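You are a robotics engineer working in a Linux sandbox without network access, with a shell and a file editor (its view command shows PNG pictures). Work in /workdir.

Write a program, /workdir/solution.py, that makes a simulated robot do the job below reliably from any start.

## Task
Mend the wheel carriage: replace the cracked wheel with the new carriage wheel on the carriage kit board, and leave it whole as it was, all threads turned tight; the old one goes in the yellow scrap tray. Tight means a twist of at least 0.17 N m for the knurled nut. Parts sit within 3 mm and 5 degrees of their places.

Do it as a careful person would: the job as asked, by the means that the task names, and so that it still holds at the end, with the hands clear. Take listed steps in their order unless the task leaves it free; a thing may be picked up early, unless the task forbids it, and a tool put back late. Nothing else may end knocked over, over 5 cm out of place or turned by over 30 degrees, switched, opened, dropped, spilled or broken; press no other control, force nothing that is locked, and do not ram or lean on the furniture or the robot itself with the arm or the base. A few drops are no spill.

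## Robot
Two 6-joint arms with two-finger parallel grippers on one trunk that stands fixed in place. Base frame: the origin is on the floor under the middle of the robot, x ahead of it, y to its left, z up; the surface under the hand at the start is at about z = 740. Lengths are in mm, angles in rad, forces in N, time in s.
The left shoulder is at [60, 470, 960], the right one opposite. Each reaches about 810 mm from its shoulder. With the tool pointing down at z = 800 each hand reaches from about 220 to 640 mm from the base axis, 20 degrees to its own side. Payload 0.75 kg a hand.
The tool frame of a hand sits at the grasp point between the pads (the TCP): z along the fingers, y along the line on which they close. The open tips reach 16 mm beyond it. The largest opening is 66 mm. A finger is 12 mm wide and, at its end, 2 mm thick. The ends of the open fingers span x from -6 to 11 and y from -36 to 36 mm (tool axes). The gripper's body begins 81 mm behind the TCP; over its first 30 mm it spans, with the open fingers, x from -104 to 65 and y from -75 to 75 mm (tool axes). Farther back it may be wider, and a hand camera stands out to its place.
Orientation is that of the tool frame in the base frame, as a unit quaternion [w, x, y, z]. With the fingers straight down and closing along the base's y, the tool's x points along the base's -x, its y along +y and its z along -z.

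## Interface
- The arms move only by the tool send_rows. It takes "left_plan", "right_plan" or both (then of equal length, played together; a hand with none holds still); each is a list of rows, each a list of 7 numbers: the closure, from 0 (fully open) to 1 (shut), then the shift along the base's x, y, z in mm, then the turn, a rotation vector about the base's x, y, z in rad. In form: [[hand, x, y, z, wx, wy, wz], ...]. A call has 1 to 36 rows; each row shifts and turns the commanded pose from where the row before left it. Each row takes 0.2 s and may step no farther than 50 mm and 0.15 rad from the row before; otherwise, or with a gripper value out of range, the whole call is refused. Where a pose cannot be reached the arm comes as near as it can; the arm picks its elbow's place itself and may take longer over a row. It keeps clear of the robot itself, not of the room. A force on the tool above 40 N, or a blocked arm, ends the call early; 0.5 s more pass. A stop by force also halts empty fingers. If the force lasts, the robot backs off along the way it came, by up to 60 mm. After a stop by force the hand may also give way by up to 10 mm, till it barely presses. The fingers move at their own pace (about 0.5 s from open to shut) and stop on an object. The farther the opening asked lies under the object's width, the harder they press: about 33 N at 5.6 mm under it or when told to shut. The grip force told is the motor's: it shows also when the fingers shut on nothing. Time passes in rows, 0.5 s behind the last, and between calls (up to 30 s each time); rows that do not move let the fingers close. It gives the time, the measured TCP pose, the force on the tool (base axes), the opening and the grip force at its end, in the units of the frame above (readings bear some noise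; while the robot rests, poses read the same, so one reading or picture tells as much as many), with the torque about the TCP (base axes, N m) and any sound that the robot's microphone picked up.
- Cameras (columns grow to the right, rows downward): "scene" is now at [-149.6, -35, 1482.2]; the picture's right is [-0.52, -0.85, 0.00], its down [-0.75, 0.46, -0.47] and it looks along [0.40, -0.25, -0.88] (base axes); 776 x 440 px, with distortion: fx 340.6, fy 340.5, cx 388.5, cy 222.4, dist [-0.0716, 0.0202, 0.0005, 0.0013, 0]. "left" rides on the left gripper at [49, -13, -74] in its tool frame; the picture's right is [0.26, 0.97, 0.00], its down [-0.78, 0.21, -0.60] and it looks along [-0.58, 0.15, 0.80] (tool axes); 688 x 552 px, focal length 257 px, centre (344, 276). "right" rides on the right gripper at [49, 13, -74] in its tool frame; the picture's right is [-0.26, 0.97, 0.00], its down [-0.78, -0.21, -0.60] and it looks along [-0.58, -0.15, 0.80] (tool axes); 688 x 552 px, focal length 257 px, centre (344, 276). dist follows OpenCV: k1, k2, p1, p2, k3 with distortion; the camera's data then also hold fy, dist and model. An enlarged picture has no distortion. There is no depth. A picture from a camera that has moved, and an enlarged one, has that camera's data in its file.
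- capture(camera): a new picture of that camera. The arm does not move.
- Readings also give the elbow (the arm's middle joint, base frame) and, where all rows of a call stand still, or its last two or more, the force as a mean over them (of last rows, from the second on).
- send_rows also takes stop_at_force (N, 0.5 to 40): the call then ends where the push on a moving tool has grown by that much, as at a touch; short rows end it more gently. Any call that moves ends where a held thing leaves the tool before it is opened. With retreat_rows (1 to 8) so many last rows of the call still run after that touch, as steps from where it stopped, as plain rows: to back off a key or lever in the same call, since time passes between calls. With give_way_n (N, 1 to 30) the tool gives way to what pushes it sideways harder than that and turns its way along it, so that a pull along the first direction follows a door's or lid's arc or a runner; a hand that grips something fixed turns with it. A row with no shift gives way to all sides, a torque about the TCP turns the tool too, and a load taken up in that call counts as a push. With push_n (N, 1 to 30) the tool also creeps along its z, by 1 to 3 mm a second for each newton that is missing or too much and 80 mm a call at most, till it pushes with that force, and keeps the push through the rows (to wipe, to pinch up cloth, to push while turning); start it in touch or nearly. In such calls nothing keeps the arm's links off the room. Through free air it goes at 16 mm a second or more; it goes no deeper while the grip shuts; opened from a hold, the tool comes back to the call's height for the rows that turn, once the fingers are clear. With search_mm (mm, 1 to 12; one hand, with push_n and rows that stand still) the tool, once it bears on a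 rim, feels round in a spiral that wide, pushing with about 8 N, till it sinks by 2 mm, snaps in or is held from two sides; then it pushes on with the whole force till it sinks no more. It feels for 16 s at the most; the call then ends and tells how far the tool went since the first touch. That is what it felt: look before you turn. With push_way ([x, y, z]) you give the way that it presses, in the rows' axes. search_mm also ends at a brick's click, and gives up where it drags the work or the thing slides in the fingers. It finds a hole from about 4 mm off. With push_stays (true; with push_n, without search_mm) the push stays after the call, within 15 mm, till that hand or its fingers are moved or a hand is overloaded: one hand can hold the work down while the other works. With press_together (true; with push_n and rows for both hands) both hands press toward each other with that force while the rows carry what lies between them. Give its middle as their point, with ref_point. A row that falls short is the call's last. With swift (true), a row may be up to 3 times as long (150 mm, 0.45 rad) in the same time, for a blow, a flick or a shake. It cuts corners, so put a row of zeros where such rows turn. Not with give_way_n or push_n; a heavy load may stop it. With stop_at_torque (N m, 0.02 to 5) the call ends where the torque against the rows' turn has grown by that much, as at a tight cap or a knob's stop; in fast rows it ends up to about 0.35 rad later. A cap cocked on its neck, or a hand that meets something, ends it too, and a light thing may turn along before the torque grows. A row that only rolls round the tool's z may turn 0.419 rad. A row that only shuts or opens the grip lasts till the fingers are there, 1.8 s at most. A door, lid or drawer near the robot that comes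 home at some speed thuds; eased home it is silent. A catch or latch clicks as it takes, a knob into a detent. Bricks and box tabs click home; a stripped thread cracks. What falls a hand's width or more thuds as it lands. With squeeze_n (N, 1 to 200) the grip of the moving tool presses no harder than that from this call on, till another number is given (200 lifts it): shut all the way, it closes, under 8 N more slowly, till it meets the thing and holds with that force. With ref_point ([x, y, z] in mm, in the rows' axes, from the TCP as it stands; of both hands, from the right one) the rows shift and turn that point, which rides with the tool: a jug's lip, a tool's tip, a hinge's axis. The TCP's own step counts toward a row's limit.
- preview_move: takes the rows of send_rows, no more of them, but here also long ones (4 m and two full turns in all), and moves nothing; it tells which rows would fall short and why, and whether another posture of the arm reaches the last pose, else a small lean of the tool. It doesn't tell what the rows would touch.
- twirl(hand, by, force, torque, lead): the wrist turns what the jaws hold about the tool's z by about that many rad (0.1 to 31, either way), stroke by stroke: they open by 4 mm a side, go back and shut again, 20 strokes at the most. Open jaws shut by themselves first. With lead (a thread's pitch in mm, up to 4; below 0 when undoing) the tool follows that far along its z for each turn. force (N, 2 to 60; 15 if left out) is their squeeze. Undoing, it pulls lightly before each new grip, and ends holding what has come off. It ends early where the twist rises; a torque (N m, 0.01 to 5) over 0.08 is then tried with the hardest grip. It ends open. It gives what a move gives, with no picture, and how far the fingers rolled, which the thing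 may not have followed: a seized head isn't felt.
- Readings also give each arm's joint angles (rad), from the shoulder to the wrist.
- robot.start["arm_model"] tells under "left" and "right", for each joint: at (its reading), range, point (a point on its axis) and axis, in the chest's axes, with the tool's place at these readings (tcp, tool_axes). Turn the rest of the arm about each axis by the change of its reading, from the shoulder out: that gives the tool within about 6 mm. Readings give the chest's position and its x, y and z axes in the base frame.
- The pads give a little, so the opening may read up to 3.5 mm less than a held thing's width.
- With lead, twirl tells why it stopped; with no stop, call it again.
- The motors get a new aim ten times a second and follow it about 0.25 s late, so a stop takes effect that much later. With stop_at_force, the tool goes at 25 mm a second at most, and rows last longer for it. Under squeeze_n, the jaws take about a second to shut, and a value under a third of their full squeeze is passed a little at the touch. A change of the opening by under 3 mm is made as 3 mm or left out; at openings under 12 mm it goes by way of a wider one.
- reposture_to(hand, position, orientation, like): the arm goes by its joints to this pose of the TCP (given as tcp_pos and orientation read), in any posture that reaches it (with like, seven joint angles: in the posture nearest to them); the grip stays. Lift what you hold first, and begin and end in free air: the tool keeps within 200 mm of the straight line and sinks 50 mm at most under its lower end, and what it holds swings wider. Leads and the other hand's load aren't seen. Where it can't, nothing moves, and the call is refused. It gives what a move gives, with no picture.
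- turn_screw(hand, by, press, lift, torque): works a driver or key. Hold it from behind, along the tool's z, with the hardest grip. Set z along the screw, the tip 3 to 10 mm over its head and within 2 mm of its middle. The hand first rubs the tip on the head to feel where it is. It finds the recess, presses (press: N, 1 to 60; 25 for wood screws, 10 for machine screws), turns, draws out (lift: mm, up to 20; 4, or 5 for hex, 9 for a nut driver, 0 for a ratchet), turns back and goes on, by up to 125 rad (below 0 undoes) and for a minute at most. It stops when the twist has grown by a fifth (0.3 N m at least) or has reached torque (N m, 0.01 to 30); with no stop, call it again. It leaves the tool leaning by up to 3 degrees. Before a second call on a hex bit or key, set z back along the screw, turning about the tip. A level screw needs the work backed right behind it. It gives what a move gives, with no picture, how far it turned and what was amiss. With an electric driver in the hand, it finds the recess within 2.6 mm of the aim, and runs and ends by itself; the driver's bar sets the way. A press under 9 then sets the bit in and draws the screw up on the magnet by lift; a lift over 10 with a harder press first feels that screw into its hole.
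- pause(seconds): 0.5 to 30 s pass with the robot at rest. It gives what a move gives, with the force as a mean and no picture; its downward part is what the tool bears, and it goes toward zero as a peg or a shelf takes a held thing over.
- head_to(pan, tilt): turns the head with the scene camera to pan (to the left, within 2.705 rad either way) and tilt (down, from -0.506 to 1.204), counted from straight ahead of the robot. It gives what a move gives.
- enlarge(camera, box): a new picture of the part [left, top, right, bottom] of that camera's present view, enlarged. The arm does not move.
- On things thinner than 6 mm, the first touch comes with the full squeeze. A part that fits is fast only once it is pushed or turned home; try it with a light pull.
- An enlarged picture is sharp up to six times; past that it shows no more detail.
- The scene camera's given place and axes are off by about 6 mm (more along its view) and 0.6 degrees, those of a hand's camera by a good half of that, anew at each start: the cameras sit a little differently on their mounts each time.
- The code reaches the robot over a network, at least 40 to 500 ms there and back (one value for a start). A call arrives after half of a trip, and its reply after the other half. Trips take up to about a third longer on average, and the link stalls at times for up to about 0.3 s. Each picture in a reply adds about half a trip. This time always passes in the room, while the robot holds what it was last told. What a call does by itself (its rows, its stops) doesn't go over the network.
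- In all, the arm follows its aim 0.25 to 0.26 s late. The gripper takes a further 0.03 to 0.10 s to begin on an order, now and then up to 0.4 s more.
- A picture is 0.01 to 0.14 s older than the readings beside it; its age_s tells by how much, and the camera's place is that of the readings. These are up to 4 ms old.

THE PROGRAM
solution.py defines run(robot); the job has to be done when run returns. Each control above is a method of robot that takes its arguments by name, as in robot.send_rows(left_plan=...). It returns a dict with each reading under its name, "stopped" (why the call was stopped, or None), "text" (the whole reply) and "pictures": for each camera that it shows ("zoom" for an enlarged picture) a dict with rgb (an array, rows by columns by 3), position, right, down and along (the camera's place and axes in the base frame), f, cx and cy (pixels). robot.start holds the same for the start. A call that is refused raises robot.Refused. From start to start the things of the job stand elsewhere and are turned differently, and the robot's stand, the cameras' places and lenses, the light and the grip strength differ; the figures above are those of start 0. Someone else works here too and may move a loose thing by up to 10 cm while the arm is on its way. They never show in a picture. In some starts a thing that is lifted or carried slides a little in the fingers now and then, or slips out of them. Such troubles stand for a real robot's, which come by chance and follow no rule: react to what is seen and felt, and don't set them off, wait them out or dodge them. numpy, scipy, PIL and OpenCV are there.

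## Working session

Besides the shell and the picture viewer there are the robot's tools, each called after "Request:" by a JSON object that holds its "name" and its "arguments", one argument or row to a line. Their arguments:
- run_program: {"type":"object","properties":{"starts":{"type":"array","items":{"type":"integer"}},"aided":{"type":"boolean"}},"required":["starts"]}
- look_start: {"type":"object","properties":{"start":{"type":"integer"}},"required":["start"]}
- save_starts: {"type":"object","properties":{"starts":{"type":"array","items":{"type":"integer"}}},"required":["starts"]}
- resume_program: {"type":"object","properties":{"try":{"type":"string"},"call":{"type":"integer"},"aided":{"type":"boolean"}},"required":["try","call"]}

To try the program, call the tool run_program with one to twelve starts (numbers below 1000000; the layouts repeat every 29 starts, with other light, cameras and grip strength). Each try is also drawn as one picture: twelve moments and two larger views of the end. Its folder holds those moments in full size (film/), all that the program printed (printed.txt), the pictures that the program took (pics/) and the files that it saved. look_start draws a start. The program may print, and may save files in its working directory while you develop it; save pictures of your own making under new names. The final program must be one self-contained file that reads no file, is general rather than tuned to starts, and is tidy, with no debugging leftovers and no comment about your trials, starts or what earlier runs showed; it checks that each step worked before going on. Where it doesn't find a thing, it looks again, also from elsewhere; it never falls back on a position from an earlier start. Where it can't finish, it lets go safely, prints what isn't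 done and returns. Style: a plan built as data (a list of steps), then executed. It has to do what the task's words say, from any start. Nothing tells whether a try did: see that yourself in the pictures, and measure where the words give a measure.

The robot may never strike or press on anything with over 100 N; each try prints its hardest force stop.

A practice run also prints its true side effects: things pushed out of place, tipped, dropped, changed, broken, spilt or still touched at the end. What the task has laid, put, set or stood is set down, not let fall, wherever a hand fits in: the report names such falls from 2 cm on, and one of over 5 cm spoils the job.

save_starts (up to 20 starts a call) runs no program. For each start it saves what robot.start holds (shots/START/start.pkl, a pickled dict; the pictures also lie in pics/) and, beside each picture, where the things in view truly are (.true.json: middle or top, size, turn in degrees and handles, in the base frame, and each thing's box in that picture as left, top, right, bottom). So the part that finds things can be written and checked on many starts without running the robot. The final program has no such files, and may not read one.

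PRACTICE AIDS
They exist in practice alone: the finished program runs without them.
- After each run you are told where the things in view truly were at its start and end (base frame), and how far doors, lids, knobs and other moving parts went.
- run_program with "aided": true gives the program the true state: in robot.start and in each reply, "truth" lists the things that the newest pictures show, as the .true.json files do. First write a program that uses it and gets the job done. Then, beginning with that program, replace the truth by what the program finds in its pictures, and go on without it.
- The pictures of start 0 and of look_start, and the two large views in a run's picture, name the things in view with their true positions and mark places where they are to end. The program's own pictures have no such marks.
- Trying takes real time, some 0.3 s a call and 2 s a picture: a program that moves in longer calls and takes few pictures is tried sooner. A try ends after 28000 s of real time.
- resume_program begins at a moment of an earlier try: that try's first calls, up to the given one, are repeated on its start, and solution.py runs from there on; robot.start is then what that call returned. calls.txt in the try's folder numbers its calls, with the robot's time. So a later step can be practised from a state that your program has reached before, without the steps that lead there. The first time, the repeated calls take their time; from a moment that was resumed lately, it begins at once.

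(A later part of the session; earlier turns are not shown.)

```bash
cd /workdir && ls && wc -l src/*.py && cat src/a_head.py src/b_arm.py
```

```text
an1.py
an2.py
an3.py
an4.py
an5.py
an6.py
an7.py
an8.py
bundle.py
cal1.py
cal2.pkl
cal2.py
cal3.pkl
cal3.py
cal4.py
cases.pkl
closed.pkl
crack.pkl
dev.py
dev2.py
devlib.py
e1.py
e10.py
e2.py
e3.py
e30.py
e31.py
e4.py
e40.py
e5.py
e50.py
e51.py
e6.py
e7.py
e8.py
e9.py
ed.py
fin.py
final_a.py
final_b.py
hs.py
jl.py
kin.py
lg.py
lib.py
mk.py
mont.py
mv.py
open.pkl
ov.py
ov2.py
pics
runs
sh.sh
shots
sl.py
sm.sh
sol_027.py
solution.py
src
src_021
src_027
src_028
src_029
src_038
src_039
src_a
src_b
start0
t1.py
t10.py
t11.py
t12.py
t13.py
t14.py
t15.py
t16.py
t17.py
t18.py
t19.py
t2.py
t20.py
t21.py
t22.py
t23.py
t24.py
t25.py
t26.py
t27.py
t28.py
t29.py
t3.py
t30.py
t31.py
t32.py
t4.py
t40.py
t41.py
t42.py
t43.py
t44.py
t45.py
t46.py
t5.py
t6.py
t7.py
t8.py
t9.py
tab.py
tt.py
v
vis.py
   83 src/a_head.py
  191 src/b_arm.py
  211 src/c_vision.py
   91 src/d_parts.py
  119 src/e_bench.py
  391 src/f_hands.py
  378 src/g_job.py
 1464 total
"""Mend the wheel carriage: undo its nuts, lift the cover, swap the cracked wheel, close it again.

Lengths are in mm, angles in rad, poses are 4 x 4 matrices in the base frame.
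"""
from collections import namedtuple
from contextlib import suppress
from copy import copy
from itertools import product

import cv2
import numpy as np
from scipy.spatial.transform import Rotation


class Trouble(Exception):
    """A step did not work out."""


# ---------------------------------------------------------------- poses

def turn(vector):
    return Rotation.from_rotvec(vector).as_matrix()


def turn_of(matrix):
    return Rotation.from_matrix(matrix).as_rotvec()


def pose(place=(0, 0, 0), axes=np.eye(3)):
    matrix = np.eye(4)
    matrix[:3, :3], matrix[:3, 3] = axes, place
    return matrix


def level(place, yaw=0.0):
    return pose(place, turn([0, 0, yaw]))


def spun(yaw):
    return level((0, 0, 0), yaw)


def inverse(frame):
    return pose(-frame[:3, :3].T @ frame[:3, 3], frame[:3, :3].T)


def at(frame, points):
    return np.asarray(points, float) @ frame[:3, :3].T + frame[:3, 3]


def raised(frame, height):
    return pose((0, 0, height)) @ frame


def yaw_of(frame):
    return np.arctan2(frame[1, 0], frame[0, 0])


def flat(frame):
    return level(frame[:3, 3], yaw_of(frame))


def aligned(frame, other):
    """The pose, turned end for end if that brings it nearer to the other's heading."""
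    return frame @ spun(np.pi * (frame[:3, 0] @ other[:3, 0] < 0))


def tilt_of(frame):
    return np.arccos(min(1.0, abs(frame[2, 2])))


def wrap(angle):
    return (angle + np.pi) % (2 * np.pi) - np.pi


def norm(vector):
    return np.linalg.norm(vector, axis=-1)


def pointing_down(place, yaw):
    """Tool pose with the fingers straight down and the camera's side toward yaw."""
    return pose(place, turn([0, 0, yaw]) @ np.diag([1.0, -1.0, -1.0]))


# ---------------------------------------------------------------- arms

JOINTS = [0, 1, 3, 4, 5, 6]
FRICTION = np.array([5.5, 13.5, 8.0, 2.0, 2.0, 4.0]) * 1e-3
STIFFNESS = np.array([200.0, 220.0, 220.0, 80.0, 80.0, 16.0])
AIM_NOISE = np.array([1.2, 2.5, 4.5, 1.5, 2.5, 2.5]) * 1e-3
FULL_GAP, TIP, WRIST = 66.0, 15.4, 200.0
EASY_REACH, FULL_REACH, STROKE = 555.0, 590.0, 2.85


class Arm:
    """One arm, steered by its joints so that their sag and friction can be allowed for."""

    def __init__(self, robot, side):
        self.robot, self.side = robot, side
        start = robot.start
        model = start["arm_model"][side]
        chest = pose(start["chest position"], np.array(start["chest axes"]).T)
        self.home = chest @ pose(model["tcp"], turn(turn_of(np.array(model["tool_axes"]).T)))
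        axes = (np.array(model["axis"]) @ chest[:3, :3].T)[JOINTS]
        self.senses = np.r_[np.ones(5), np.sign(axes[5] @ self.home[:3, 2])]
        self.axes = axes * (self.senses / norm(axes))[:, None]
        self.zero = np.array(model["at"])[JOINTS] * self.senses
        self.pivots = at(chest, model["point"])[JOINTS]
        self.shoulder = self.pivots[1]
        self.skew, self.shift = np.eye(3), np.zeros(3)
        self.opening, self.held_gap, self.mount, self.calibrated = FULL_GAP, None, None, False
        self.read(start)
        self.aim, self.adrift = self.joints.copy(), True
        self.drag = np.c_[np.zeros(6), FRICTION]
        self.doubt = np.array([np.diag([4 * f * f, 0.03 * f * f]) for f in FRICTION])

    def forward(self, joints):
        frame, axes, pivots = np.eye(4), [], []
        for axis, pivot, angle in zip(self.axes, self.pivots, joints - self.zero):
            axes.append(frame[:3, :3] @ axis)
            pivots.append(at(frame, pivot))
            spin = turn(axis * angle)
            frame = frame @ pose(pivot - spin @ pivot, spin)
        tool = frame @ self.home
        return tool, np.vstack([np.cross(axes, tool[:3, 3] - pivots).T, np.transpose(axes)])

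    def solve(self, goal, seed):
        joints = seed.copy()
        for _ in range(60):
            tool, jacobian = self.forward(joints)
            miss = np.r_[goal[:3, 3] - tool[:3, 3], turn_of(goal[:3, :3] @ tool[:3, :3].T)]
            if norm(miss[:3]) < 1e-3 and norm(miss[3:]) < 1e-5:
                return joints
            step = np.linalg.solve(jacobian, miss)
            joints += step * min(1.0, 0.3 / np.abs(step).max())
        raise Trouble(f"the {self.side} arm does not reach {goal[:3, 3].round()}")

    def read(self, reply):
        value = lambda name: np.array(reply[f"{self.side}_{name}"], float)
        axes = Rotation.from_quat(np.roll(value("orientation"), -1)).as_matrix()
        self.told = pose(value("tcp_pos"), axes)
        self.joints = self.solve(self.told, value("joint angles")[JOINTS] * self.senses)
        self.gap = float(value("finger_gap"))
        self.force, self.torque = value("wrist_force"), value("torque")

    @property
    def tool(self):
        """The true pose of the tool, as far as the hand's camera has shown it."""
        return pose(self.told[:3, 3] + self.shift, self.skew @ self.told[:3, :3])

    def span(self, place):
        """How far out from the shoulder a place lies."""
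        return norm((place - self.shoulder)[..., :2])

    def yaw_for(self, place, roll=0.0):
        """The tool's yaw over a place with the last joint at this angle."""
        return np.arctan2(*(self.shoulder - place)[1::-1]) - roll

    def stance(self, place, yaw):
        """Tool pose with the finger tips at place: upright, or leaning where the arm is too short for that."""
        lean = np.arcsin(np.clip((self.span(place) - FULL_REACH) / (WRIST + TIP), 0, 0.65))
        outward = turn(np.cross(place - self.shoulder, [0, 0, lean / self.span(place)]))
        axes = outward @ pointing_down(place, yaw)[:3, :3]
        return pose(place - TIP * axes[:, 2], axes)

    def joints_for(self, goal):
        told = pose(goal[:3, 3] - self.shift, self.skew.T @ goal[:3, :3])
        joints = self.solve(told, self.joints)
        joints[5] = wrap(joints[5])
        if joints[4] < 0.25:
            raise Trouble(f"the {self.side} wrist would flip over at {goal[:3, 3].round()}")
        return joints

    def send(self, aims, **options):
        """Play joint aims, one a row, unless the robot stops them."""
        lead_in = np.linspace(self.aim, aims[0], int(np.abs(aims[0] - self.aim)[:5].sum() / 0.07) + 2)
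        aims = [*lead_in[1:], *aims[1:]]
        for first in range(0, len(aims), 36):
            batch = [self.aim, *aims[first:first + 36]]
            frames = [self.forward(aim)[0] for aim in batch]
            rows = [np.r_[1 - self.opening / FULL_GAP, (frame - last)[:3, 3], turn_of(frame[:3, :3] @ last[:3, :3].T)]
                    for last, frame in zip(frames, frames[1:])]
            reply = self.robot.send_rows(**{self.side + "_plan": np.array(rows).tolist()}, **options)
            self.aim = batch[-1]
            self.read(reply)
            if reply["stopped"]:
                self.aim, self.adrift = self.joints + self.drag[:, 0], True
                break
        if self.held_gap and abs(self.gap - self.held_gap) > 3:
            self.held_gap = None
            raise Trouble("what the fingers held has slipped")
        if reply["stopped"] and "stop_at_torque" not in options:
            raise Trouble(f"the {self.side} arm was stopped: {reply['stopped']}")
        if "out of reach" in reply["text"]:
            self.adrift = True
            raise Trouble(f"the {self.side} arm fell short of its aim")
        return reply

    def reposture(self, goal):
        """Go to goal by the robot's own means, which also makes the commanded pose known exactly."""
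        joints = self.joints_for(goal)
        told = self.forward(joints)[0]
        orientation = np.roll(Rotation.from_matrix(told[:3, :3]).as_quat(), 1)
        like = np.insert(joints * self.senses, 2, 0)
        self.read(self.robot.reposture_to(hand=self.side, position=told[:3, 3].tolist(),
                                          orientation=orientation.tolist(), like=like.tolist()))
        self.aim, self.adrift = self.solve(told, self.joints), False

    def follow(self, path, free=True):
        """Follow joint values, each aim led by its joint's friction, and come to rest unstrained."""
        sag, friction = self.drag.T
        ways = np.sign(np.diff(path, axis=0)) * (np.ptp(path, axis=0) > 0.5 * AIM_NOISE)
        aims = path[1:] + sag + ways * friction
        self.send([path[0] + sag + 0.7 * ways[0] * friction, *aims, aims[-1], aims[-1], path[-1] + sag])
        if free and not self.adrift and np.abs(path[-1] - self.joints).max() < 0.1:
            self.learn(path, ways[-1], aims[-1])

    def learn(self, path, ways, edge):
        """Update each joint's sag and friction from where it stopped."""
        travel = np.abs(path[-1] - path[0])
        for j, way in enumerate(ways):
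            self.doubt[j] += np.diag([1.0, 0.02]) * FRICTION[j] ** 2 * (0.002 + (2 * travel[1:3].max()) ** 2)
            if way:
                seen = np.array([1.0, way])
                gain = self.doubt[j] @ seen / (seen @ self.doubt[j] @ seen + AIM_NOISE[j] ** 2)
                self.drag[j] += gain * (edge[j] - self.joints[j] - seen @ self.drag[j])
                self.doubt[j] -= np.outer(gain, seen @ self.doubt[j])
        self.drag[:, 1] = np.clip(self.drag[:, 1], 0.5 * FRICTION, 1.6 * FRICTION)

    def glide(self, goal, pace=25.0, free=True):
        """Go straight to goal, at most pace mm a row."""
        end = self.joints_for(goal)
        here, there = self.told[:3, 3], self.forward(end)[0][:3, 3]
        count = int(max(norm(there - here) / pace, np.abs(end - self.joints).max() / 0.09)) + 1
        path = []
        for part in np.linspace(0, 1, count + 1):
            joints = self.joints + part * (end - self.joints)
            path.append(self.solve(pose(here + part * (there - here), self.forward(joints)[0][:3, :3]), joints))
        self.follow(np.array(path), free)

    def nudge(self, shift, spin=0.0, free=True):
        """Make a small move with the shoulder and the wrist alone; they stop most exactly."""
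        jacobian = self.forward(self.joints)[1]
        step, used = np.zeros(6), [1, 3, 4, 5]
        step[used] = np.linalg.solve(jacobian[[0, 1, 2, 5]][:, used], [*shift, spin])
        self.follow(self.joints + np.linspace(0, 1, int(norm(shift) / 3) + 2)[:, None] * step, free)

    def reach(self, goal, within=1.0, pace=25.0):
        """Go to goal and correct till the tool is within so many mm of it sideways."""
        self.glide(goal, pace)
        for _ in range(5):
            miss = goal[:3, 3] - self.tool[:3, 3]
            if norm(miss * [1, 1, 0.7]) < within:
                break
            if norm(miss[:2]) > 2.5:
                self.glide(goal, pace)
            else:
                self.nudge(miss, wrap(yaw_of(goal) - yaw_of(self.tool)))

    def press(self, newtons):
        """Bear down with this force on what the tool touches."""
        sag, friction = self.drag.T
        strain = self.forward(self.joints)[1][2] * -newtons / 1000 / STIFFNESS
        strain[1] += np.sign(strain[1]) * friction[1]
        self.send([self.joints + sag + 0.5 * strain, self.joints + sag + strain])

    def grip(self, opening):
        self.opening, self.held_gap = opening, None
        self.send([self.aim])

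    def roll(self, angle, pace=0.41, **options):
        """Turn the last joint alone to this angle."""
        angles = np.linspace(self.aim[5], angle, int(abs(angle - self.aim[5]) / pace) + 2)[1:]
        return self.send([np.r_[self.aim[:5], part] for part in angles], **options)
```

```bash
cd /workdir && cat src/c_vision.py src/d_parts.py
```

```text
# ---------------------------------------------------------------- seeing

WOOD = np.array([200.0, 170.0, 120.0], np.float32)
RED, GREY, YELLOW, LIGHT = np.array([[1, -1, 0], [-1, 0, 1], [0.5, 0.5, -1], [0.33, 0.33, 0.33]], np.float32)
EITHER = [LIGHT, -LIGHT]

Shape = namedtuple("Shape", "points contrast solid")
Shape.__doc__ = """The corners of a convex outline, the colour that it has more of than its ground, and whether it is
a body, which hides others, or else a face, with its corners running anticlockwise."""
Kind = namedtuple("Kind", "shapes colours ground yaws least", defaults=[0.3])
Kind.__doc__ = """How a thing looks: its shapes, the colours at points on it, the colour round it, the turns to try,
and the least score with which its colours show."""
Sighting = namedtuple("Sighting", "frame score edges")


def ramp(value, zero, one):
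    return np.clip((value - zero) / (one - zero), 0, 1)


def square(middle, cells, cell):
    steps = np.arange(-cells, cells + 1) * cell
    return np.stack(np.meshgrid(steps, steps, [0], indexing="ij"), -1)[:, :, 0] + middle


def colour_classes(image):
    """How well each pixel of a picture balanced on the board's wood fits each colour, from 0 to 1."""
    r, g, b = np.moveaxis(image / WOOD + 0.02, -1, 0)
    red = ramp((r - g) / (r + g), 0.07, 0.17)
    yellow = ramp((g - b) / (g + b), 0.14, 0.3) * (1 - red)
    dark = ramp(r + g, 0.85, 0.6) * (1 - red) * (1 - yellow)
    cool = ramp((r - b) / (r + b), -0.04, -0.11)
    table = cool * (1 - dark) * ramp((0.59 * r + 0.35 * b) / g, 0.94, 0.91)
    wood = 1 - np.max([red, yellow, dark, cool], axis=0)
    classes = {"red": red, "yellow": yellow, "dark": dark, "grey": cool - table, "wood": wood, "bare": wood + table}
    return {**classes, **{"not " + name: 1 - value for name, value in classes.items()}}


class View:
    """A picture and the pose of its camera."""

    def __init__(self, picture, frame):
        rgb = cv2.GaussianBlur(np.asarray(picture["rgb"], np.float32)[..., :3], (0, 0), 0.8)
        r, g, b = np.moveaxis(rgb[::4, ::4], -1, 0)
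        woody = (r > 90) & (g < 1.02 * r) & (g > 0.7 * r) & (b < 0.9 * g) & (b > 0.5 * g)
        self.image = rgb * WOOD / (np.median(rgb[::4, ::4][woody], axis=0) if woody.mean() > 0.02 else WOOD)
        self.focal, self.centre = picture["f"], np.array([picture["cx"], picture["cy"]]) - 0.5
        self.frame = frame
        self.hidden = np.zeros(rgb.shape[:2], np.uint8)

    def local(self, points):
        return at(inverse(self.frame), points)

    def pixels(self, points):
        local = self.local(points)
        return self.centre + self.focal * local[..., :2] / np.maximum(local[..., 2:], 1)

    def scale(self, point):
        """Pixels per mm at a point."""
        return self.focal / max(self.local(point)[2], 20)

    def faces(self, corners):
        """Whether a face is turned well toward the camera."""
        normal, sight = np.cross(*(corners[1:3] - corners[0])), self.frame[:3, 3] - corners.mean(axis=0)
        return normal @ sight > 0.2 * norm(normal) * norm(sight)

    def hull(self, points):
        pixels = self.pixels(points)
        order = cv2.convexHull(pixels.astype(np.float32), returnPoints=False)[:, 0]
        return order, pixels[order]

    def paint(self, mask, points, margin):
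        outline = [np.clip(self.hull(points)[1], -2e4, 2e4).round().astype(np.int32)]
        cv2.fillPoly(mask, outline, 1)
        cv2.polylines(mask, outline, True, 1, max(1, int(2 * margin)))

    def hide(self, frame, shapes):
        for shape in shapes:
            if shape.solid:
                self.paint(self.hidden, at(frame, shape.points), 5)

    def sample(self, pixels):
        pixels = pixels.astype(np.float32)
        return cv2.remap(self.image, pixels[..., 0], pixels[..., 1], cv2.INTER_LINEAR, borderMode=cv2.BORDER_REPLICATE)

    def shows(self, pixels, mask):
        pixels = pixels.astype(np.float32)
        return cv2.remap(mask, pixels[..., 0], pixels[..., 1], cv2.INTER_NEAREST, borderValue=1) == 0

    def plan(self, middle, cells, cell):
        """Colour classes on a level square round middle, indexed [x, y], and where they are in sight."""
        pixels = self.pixels(square(middle, cells, cell))
        return colour_classes(self.sample(pixels)), self.shows(pixels, self.hidden)

    def wooden_rectangle(self, middle):
        """The pose and half sizes of the largest stretch of wood at the level of middle."""
        classes, shown = self.plan(middle, 150, 3.0)
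        wood = cv2.morphologyEx(((classes["wood"] > 0.5) & shown).astype(np.uint8), cv2.MORPH_OPEN, np.ones((5, 5)))
        count, labels, sizes, _ = cv2.connectedComponentsWithStats(wood, connectivity=4)
        if count < 2:
            raise Trouble("the board is not in sight")
        points = square(middle, 150, 3.0)[labels == 1 + np.argmax(sizes[1:, cv2.CC_STAT_AREA])]
        centre, size, angle = cv2.minAreaRect(points[:, :2].astype(np.float32))
        return level([*centre, middle[2]], np.radians(angle)), np.array(size) / 2

    def halo(self, frame, points, margin):
        """Points in the plane of a convex body's foot that are seen just outside it, in its own frame."""
        local, eye = np.array(points), at(inverse(frame), self.frame[:3, 3])
        shadow = eye[:2] + (local[:, :2] - eye[:2]) * eye[2] / (eye[2] - local[:, 2:])
        corners = cv2.convexHull((shadow[:, None] + ring(margin, 0, count=8)[:, :2]).reshape(-1, 2).astype(np.float32))
        corners = np.vstack([corners[:, 0], corners[0]])
        run = np.r_[0, np.cumsum(norm(np.diff(corners, axis=0)))]
        marks = np.linspace(0, run[-1], 24, endpoint=False)
        return np.c_[np.interp(marks, run, corners[:, 0]), np.interp(marks, run, corners[:, 1]), 0 * marks]

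    def search(self, kind, middle, radius, allowed=None):
        """The three level poses near middle at which the picture best has the kind's colours, with their scores."""
        body = np.vstack([shape.points for shape in kind.shapes])
        cell = 1.5 if len(kind.yaws) == 1 else 3.0
        stencils = [[*kind.colours, (kind.ground, self.halo(level(middle, yaw), body, 2.5 * cell))]
                    for yaw in kind.yaws]
        cells = int(radius / cell)
        border = int(max(norm(stencil[-1][1]).max() for stencil in stencils) / cell) + 2
        layers, size = {}, 2 * cells + 1
        for colour, points in stencils[0]:
            for z in set(points[:, 2]):
                classes, shown = self.plan(middle + np.array([0, 0, z]), cells + border, cell)
                layers[colour, z] = cv2.blur(np.where(shown, classes[colour], np.float32(0.4)), (2, 2))

        def share(colour, points, yaw):
            offsets = (at(spun(yaw), points)[:, :2] / cell + 0.5).round().astype(int) + border
            total = sum(layers[colour, z][i:i + size, j:j + size] for (i, j), z in zip(offsets, points[:, 2]))
            return total / len(points)

        shares = [[share(*marks, yaw) for marks in stencil] for stencil, yaw in zip(stencils, kind.yaws)]
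        scores = np.array([np.prod(body, axis=0) * ramp(ground, 0.35, 0.9) for *body, ground in shares])
        places = square(middle, cells, cell)
        best = scores.max(axis=0) * (allowed(places) if allowed else 1)
        found = []
        for _ in range(3):
            i, j = np.unravel_index(np.argmax(cv2.blur(best, (3, 3)) + best), best.shape)
            found.append((float(best[i, j]), level(places[i, j], kind.yaws[np.argmax(scores[:, i, j])])))
            best[norm(places - places[i, j]) < 0.5 * border * cell] = 0
        return found

    def outline(self, frame, points):
        """Evenly spaced points of a convex body's outline, and their outward normals in the picture."""
        order, corners = self.hull(at(frame, points))
        sides = np.roll(corners, -1, axis=0) - corners
        lengths = norm(sides) + 1e-9
        ends = np.cumsum(lengths)
        marks = np.arange(2, ends[-1], max(4, ends[-1] / 400))
        side = np.searchsorted(ends, marks)
        part = 1 - (ends[side] - marks) / lengths[side]
        spots = points[order][side] + part[:, None] * (points[np.roll(order, -1)] - points[order])[side]
        normals = (sides[:, ::-1] * [1, -1] / lengths[:, None])[side]
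        return spots, normals * np.sign(((corners[side] - corners.mean(axis=0)) * normals).sum(axis=1))[:, None]

    def edges(self, pixels, normals, contrast, reach):
        """Offsets along the normals to the nearest clear edge, and its strength."""
        steps = np.arange(-reach - 2, reach + 2.01, 0.5)
        lines = pixels[:, None] + steps[:, None] * normals[:, None]
        across = (normals[:, ::-1] * [-1, 1])[:, None]
        profile = sum(self.sample(lines + k * across) for k in (-1.5, 0, 1.5)) / 3
        slope = (profile[:, :-6] - profile[:, 6:]) @ np.atleast_2d(contrast).T
        slope, steps = slope.max(axis=-1), steps[3:-3]
        peak = np.argmax((slope * np.exp(-0.5 * (steps / reach) ** 2))[:, 1:-1], axis=1) + 1
        before, top, after = (slope[np.arange(len(peak)), peak + k] for k in (-1, 0, 1))
        between = np.clip(0.5 * (before - after) / np.minimum(before - 2 * top + after, -1e-6), -1, 1)
        return steps[peak] + 0.5 * between, top

    def match(self, frame, shapes, reach):
        """Rows of: outline point, normal, pixel of the edge found there, weight."""
        mask, rows = self.hidden.copy(), [np.zeros((0, 8))]
        for shape in shapes:
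            if shape.contrast is not None and (shape.solid or self.faces(at(frame, shape.points))):
                spots, normals = self.outline(frame, shape.points)
                pixels = self.pixels(at(frame, spots))
                shown = self.shows(pixels[None], mask)[0] if len(pixels) else []
                if np.any(shown):
                    offsets, strength = self.edges(pixels[shown], normals[shown], shape.contrast, reach)
                    weight = ramp(strength, 0, max(0.6 * np.percentile(strength, 70), 14)) ** 2 * (strength > 6)
                    rows.append(np.c_[spots[shown], normals[shown],
                                      pixels[shown] + offsets[:, None] * normals[shown], weight])
            if shape.solid:
                self.paint(mask, at(frame, shape.points), 3 + reach / 3)
        return np.vstack(rows)

    def fit(self, guess, shapes, spread, reach, aside=(0, 0, 0)):
        """Move the shapes from guess till their outlines lie on the picture's edges, sought reach mm far."""
        frame, prior, scale = guess @ pose(aside), np.diag(1 / np.square(spread)), self.scale(guess[:3, 3])
        for span in np.geomspace(max(reach * scale, 3.5), 3, 5):
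            rows = self.match(frame, shapes, span)
            if len(rows) < 12:
                return Sighting(guess, 0.0, 0)
            spots, normals, targets, weight = rows[:, :3], rows[:, 3:5], rows[:, 5:7], rows[:, 7]
            for narrowing in np.linspace(1.2, 0.5, 5):
                local = self.local(at(frame, spots))
                miss = ((self.pixels(at(frame, spots)) - targets) * normals).sum(axis=1)
                trust = weight * ramp((miss / max(1.8, span * narrowing)) ** 2, 1, 0) ** 2 / (4 + span ** 2 / 2)
                pull = np.c_[normals, -(normals * local[:, :2]).sum(axis=1) / local[:, 2]] * self.focal / local[:, 2:]
                pull = pull @ self.frame[:3, :3].T @ frame[:3, :3]
                jacobian, moved = np.c_[pull, np.cross(spots, pull)], inverse(guess) @ frame
                information = jacobian.T * trust @ jacobian + prior
                step = np.linalg.solve(information, -jacobian.T * trust @ miss
                                       - prior @ np.r_[moved[:3, 3], turn_of(moved[:3, :3])])
                frame = frame @ pose(step[:3], turn(step[3:]))
        miss = ((self.pixels(at(frame, spots)) - targets) * normals).sum(axis=1)
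        good = (np.abs(miss) < max(1.5, 0.35 * scale)) & (weight > 0.2)
        return Sighting(frame, good.mean(), good.sum())


# ---------------------------------------------------------------- the parts, each measured from its foot

BOARD, TABLE = 752.0, 740.0
STUDS = [(-48.0, 0.0), (48.0, 0.0)]
PINS = [(0.0, -19.0), (-20.0, 18.0), (20.0, 18.0)]
WHEEL_SEAT, COVER_SEAT, NUT_SEAT, PIN_TOP, STUD_TOP, PEG_SEAT = 15.0, 27.0, 33.0, 33.5, 48.0, 8.0
TRAY_FLOOR = 4.0
MOUNTS = {"left": pose([48.6, -12.9, -74.3], turn([-0.5438, -0.4185, 1.2639])),
          "right": pose([48.6, 12.9, -74.3], turn([-0.4487, -0.5821, 1.7596]))}


def slab(x, y, *heights):
    return np.array([(i * x, j * y, z) for z in heights for i in (-1, 1) for j in (-1, 1)], float)


def ring(radius, z, middle=(0, 0), count=48):
    angles = np.arange(count) * 2 * np.pi / count
    return np.c_[middle[0] + radius * np.cos(angles), middle[1] + radius * np.sin(angles), np.full(count, z)]


def fence(x, y, z):
    """Points along the sides of a rectangle."""
    return np.array([(i * x, j * y, z) for i in np.linspace(-1, 1, 7) for j in np.linspace(-1, 1, 5)
                     if max(abs(i), abs(j)) == 1], float)


def placed(shapes, x, y, z):
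    return [shape._replace(points=shape.points + [x, y, z]) for shape in shapes]


def finger_shapes(gap, length=1.8):
    tip = np.array([(8.64, 0, TIP), (-1.18, 0, TIP), (8.64, 1.83, TIP), (-1.18, 1.83, TIP)])
    root = np.array([(15.77, 3.34, -20), (-13.56, 3.34, -20), (15.77, 17.15, -20), (-13.56, 17.15, -20)])
    finger = np.vstack([tip, tip + (root - tip) * length]) + [0, gap / 2 - 0.08, 0]
    return [Shape(finger * [1, side, 1], -LIGHT, True) for side in (-1, 1)]


def on_rim(kind, thickness, underside=None, body=None):
    """How a round part looks when it stands on its rim with its underside toward x."""
    ends = [pose((way * thickness / 2, 0, 12), turn([0, -way * np.pi / 2, 0])) for way in (1, -1)]
    *top, whole = kind.shapes
    shapes = [Shape(at(end, face.points), EITHER if np.ptp(face.points[:, 0]) > 8 else face.contrast, False)
              for end, faces in zip(ends, (top, underside or top)) for face in faces]
    shapes.append(Shape(at(ends[0], whole.points if body is None else body), EITHER, True))
    colours = [(colour, at(ends[0], points).round()) for colour, points in kind.colours]
    return Kind(shapes, colours, "not grey", np.arange(0, 2 * np.pi, 0.3))


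HALF_TURN = np.arange(0, np.pi, 0.1)
NUT = Kind([Shape(ring(3.3, 14, count=24), -LIGHT, False), Shape(ring(12.2, 14), GREY, False),
            Shape(np.vstack([ring(12.5, 0), ring(12.5, 14)]), None, True)],
           [("grey", np.vstack([ring(7, 14, count=6), ring(10, 14, count=12)])), ("not dark", ring(9.5, 14, count=12))],
           "bare", [0], 0.65)
COVER = Kind([Shape(slab(14, 7, 6, 20.5), None, True), *(Shape(ring(2.96, 6, pin, 24), -RED, False) for pin in PINS),
              Shape(slab(60, 26, 0, 6), RED, True)],
             [("red", np.vstack([slab(28, 20, 6), slab(8, 22, 6), slab(38, 21, 6), slab(56, 22, 6), slab(27, 5, 6)]))],
             "bare", HALF_TURN)
PLATE = Kind([Shape(slab(61.65, 33.6, 7), GREY, True)], [("not bare", fence(58, 30, 7))], "bare", HALF_TURN)
TYRE = np.vstack([ring(10.7, 0), ring(11.9, 5.5), ring(10.7, 11)])
WHEEL = Kind([Shape(ring(8.07, 10.7), LIGHT, False), Shape(TYRE, -LIGHT, True)],
             [("grey", ring(5.7, 11, count=10)), ("dark", ring(10.3, 9.5, count=12))], "bare", [0])
CRACKED = Kind([Shape(ring(3.4, 11, count=24), [-LIGHT, -GREY], False), Shape(ring(7.6, 11), [GREY, LIGHT], False),
                Shape(np.vstack([ring(9.4, 0), ring(11.8, 3.3), ring(11.8, 7.7), ring(9.4, 11)]), EITHER, True)],
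               [("grey", ring(5.8, 11, count=10)), ("dark", ring(1.2, 11, count=4))], "not grey", [0])
IN_TRAY = CRACKED._replace(colours=CRACKED.colours[:1])
POSTS = [Shape(np.vstack([ring(3, z, middle, 12) for z in (COVER_SEAT, top)]), None, True)
         for middles, top in ((STUDS, STUD_TOP), (PINS, PIN_TOP)) for middle in middles]
SPACERS = [shape for stud in STUDS for shape in (
    Shape(ring(7.1, COVER_SEAT, stud, 6), LIGHT, False),
    Shape(np.vstack([ring(7.5, z, stud, 12) for z in (7, COVER_SEAT)]), None, True))]
TRAY = Kind([Shape(slab(45, 40, 0, 26), YELLOW, True)],
            [("yellow", np.vstack([fence(41, 36, 26), fence(25, 20, 26)]))], "not yellow", HALF_TURN)

Part = namedtuple("Part", "kind half height width tips post")
Part.__doc__ = """Half its length and breadth, its height, the width that the fingers close on, how high over
its foot their tips grip it, and how high the post that it goes on stands over the board."""
PARTS = {"first nut": Part(NUT, (12, 12), 14, 24, 3.5, STUD_TOP),
         "second nut": Part(NUT, (12, 12), 14, 24, 3.5, STUD_TOP),
         "cover": Part(COVER, (60, 26), 21, 14, 9, STUD_TOP),
         "cracked wheel": Part(CRACKED, (12, 12), 11, 24, 2, PIN_TOP),
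         "new wheel": Part(WHEEL, (12, 12), 22, 24, 2, PIN_TOP),
         "carriage": Part(PLATE, (62, 34), 48, 14, 36, 0),
         "tray": Part(TRAY, (45, 40), 26, 0, 0, 0),
         "peg": Part(None, (6, 6), 22, 0, 0, 0)}
NUTS = ("first nut", "second nut")
UPENDED = {name: "upended " + name for name in (*NUTS, "cracked wheel", "new wheel")}
COLLAR = [Shape(ring(radius, z), EITHER, False) for radius, z in ((6.5, 14), (6.5, 10), (12.2, 10))]
UPENDED_NUT = on_rim(NUT, 14, COLLAR, np.vstack([ring(12.2, 4), ring(12.2, 14)]))
PARTS.update({alias: Part(UPENDED_NUT if name in NUTS else on_rim(PARTS[name].kind, 11), (13, 12), 24, 24, 8, 0)
              for name, alias in UPENDED.items()})
```

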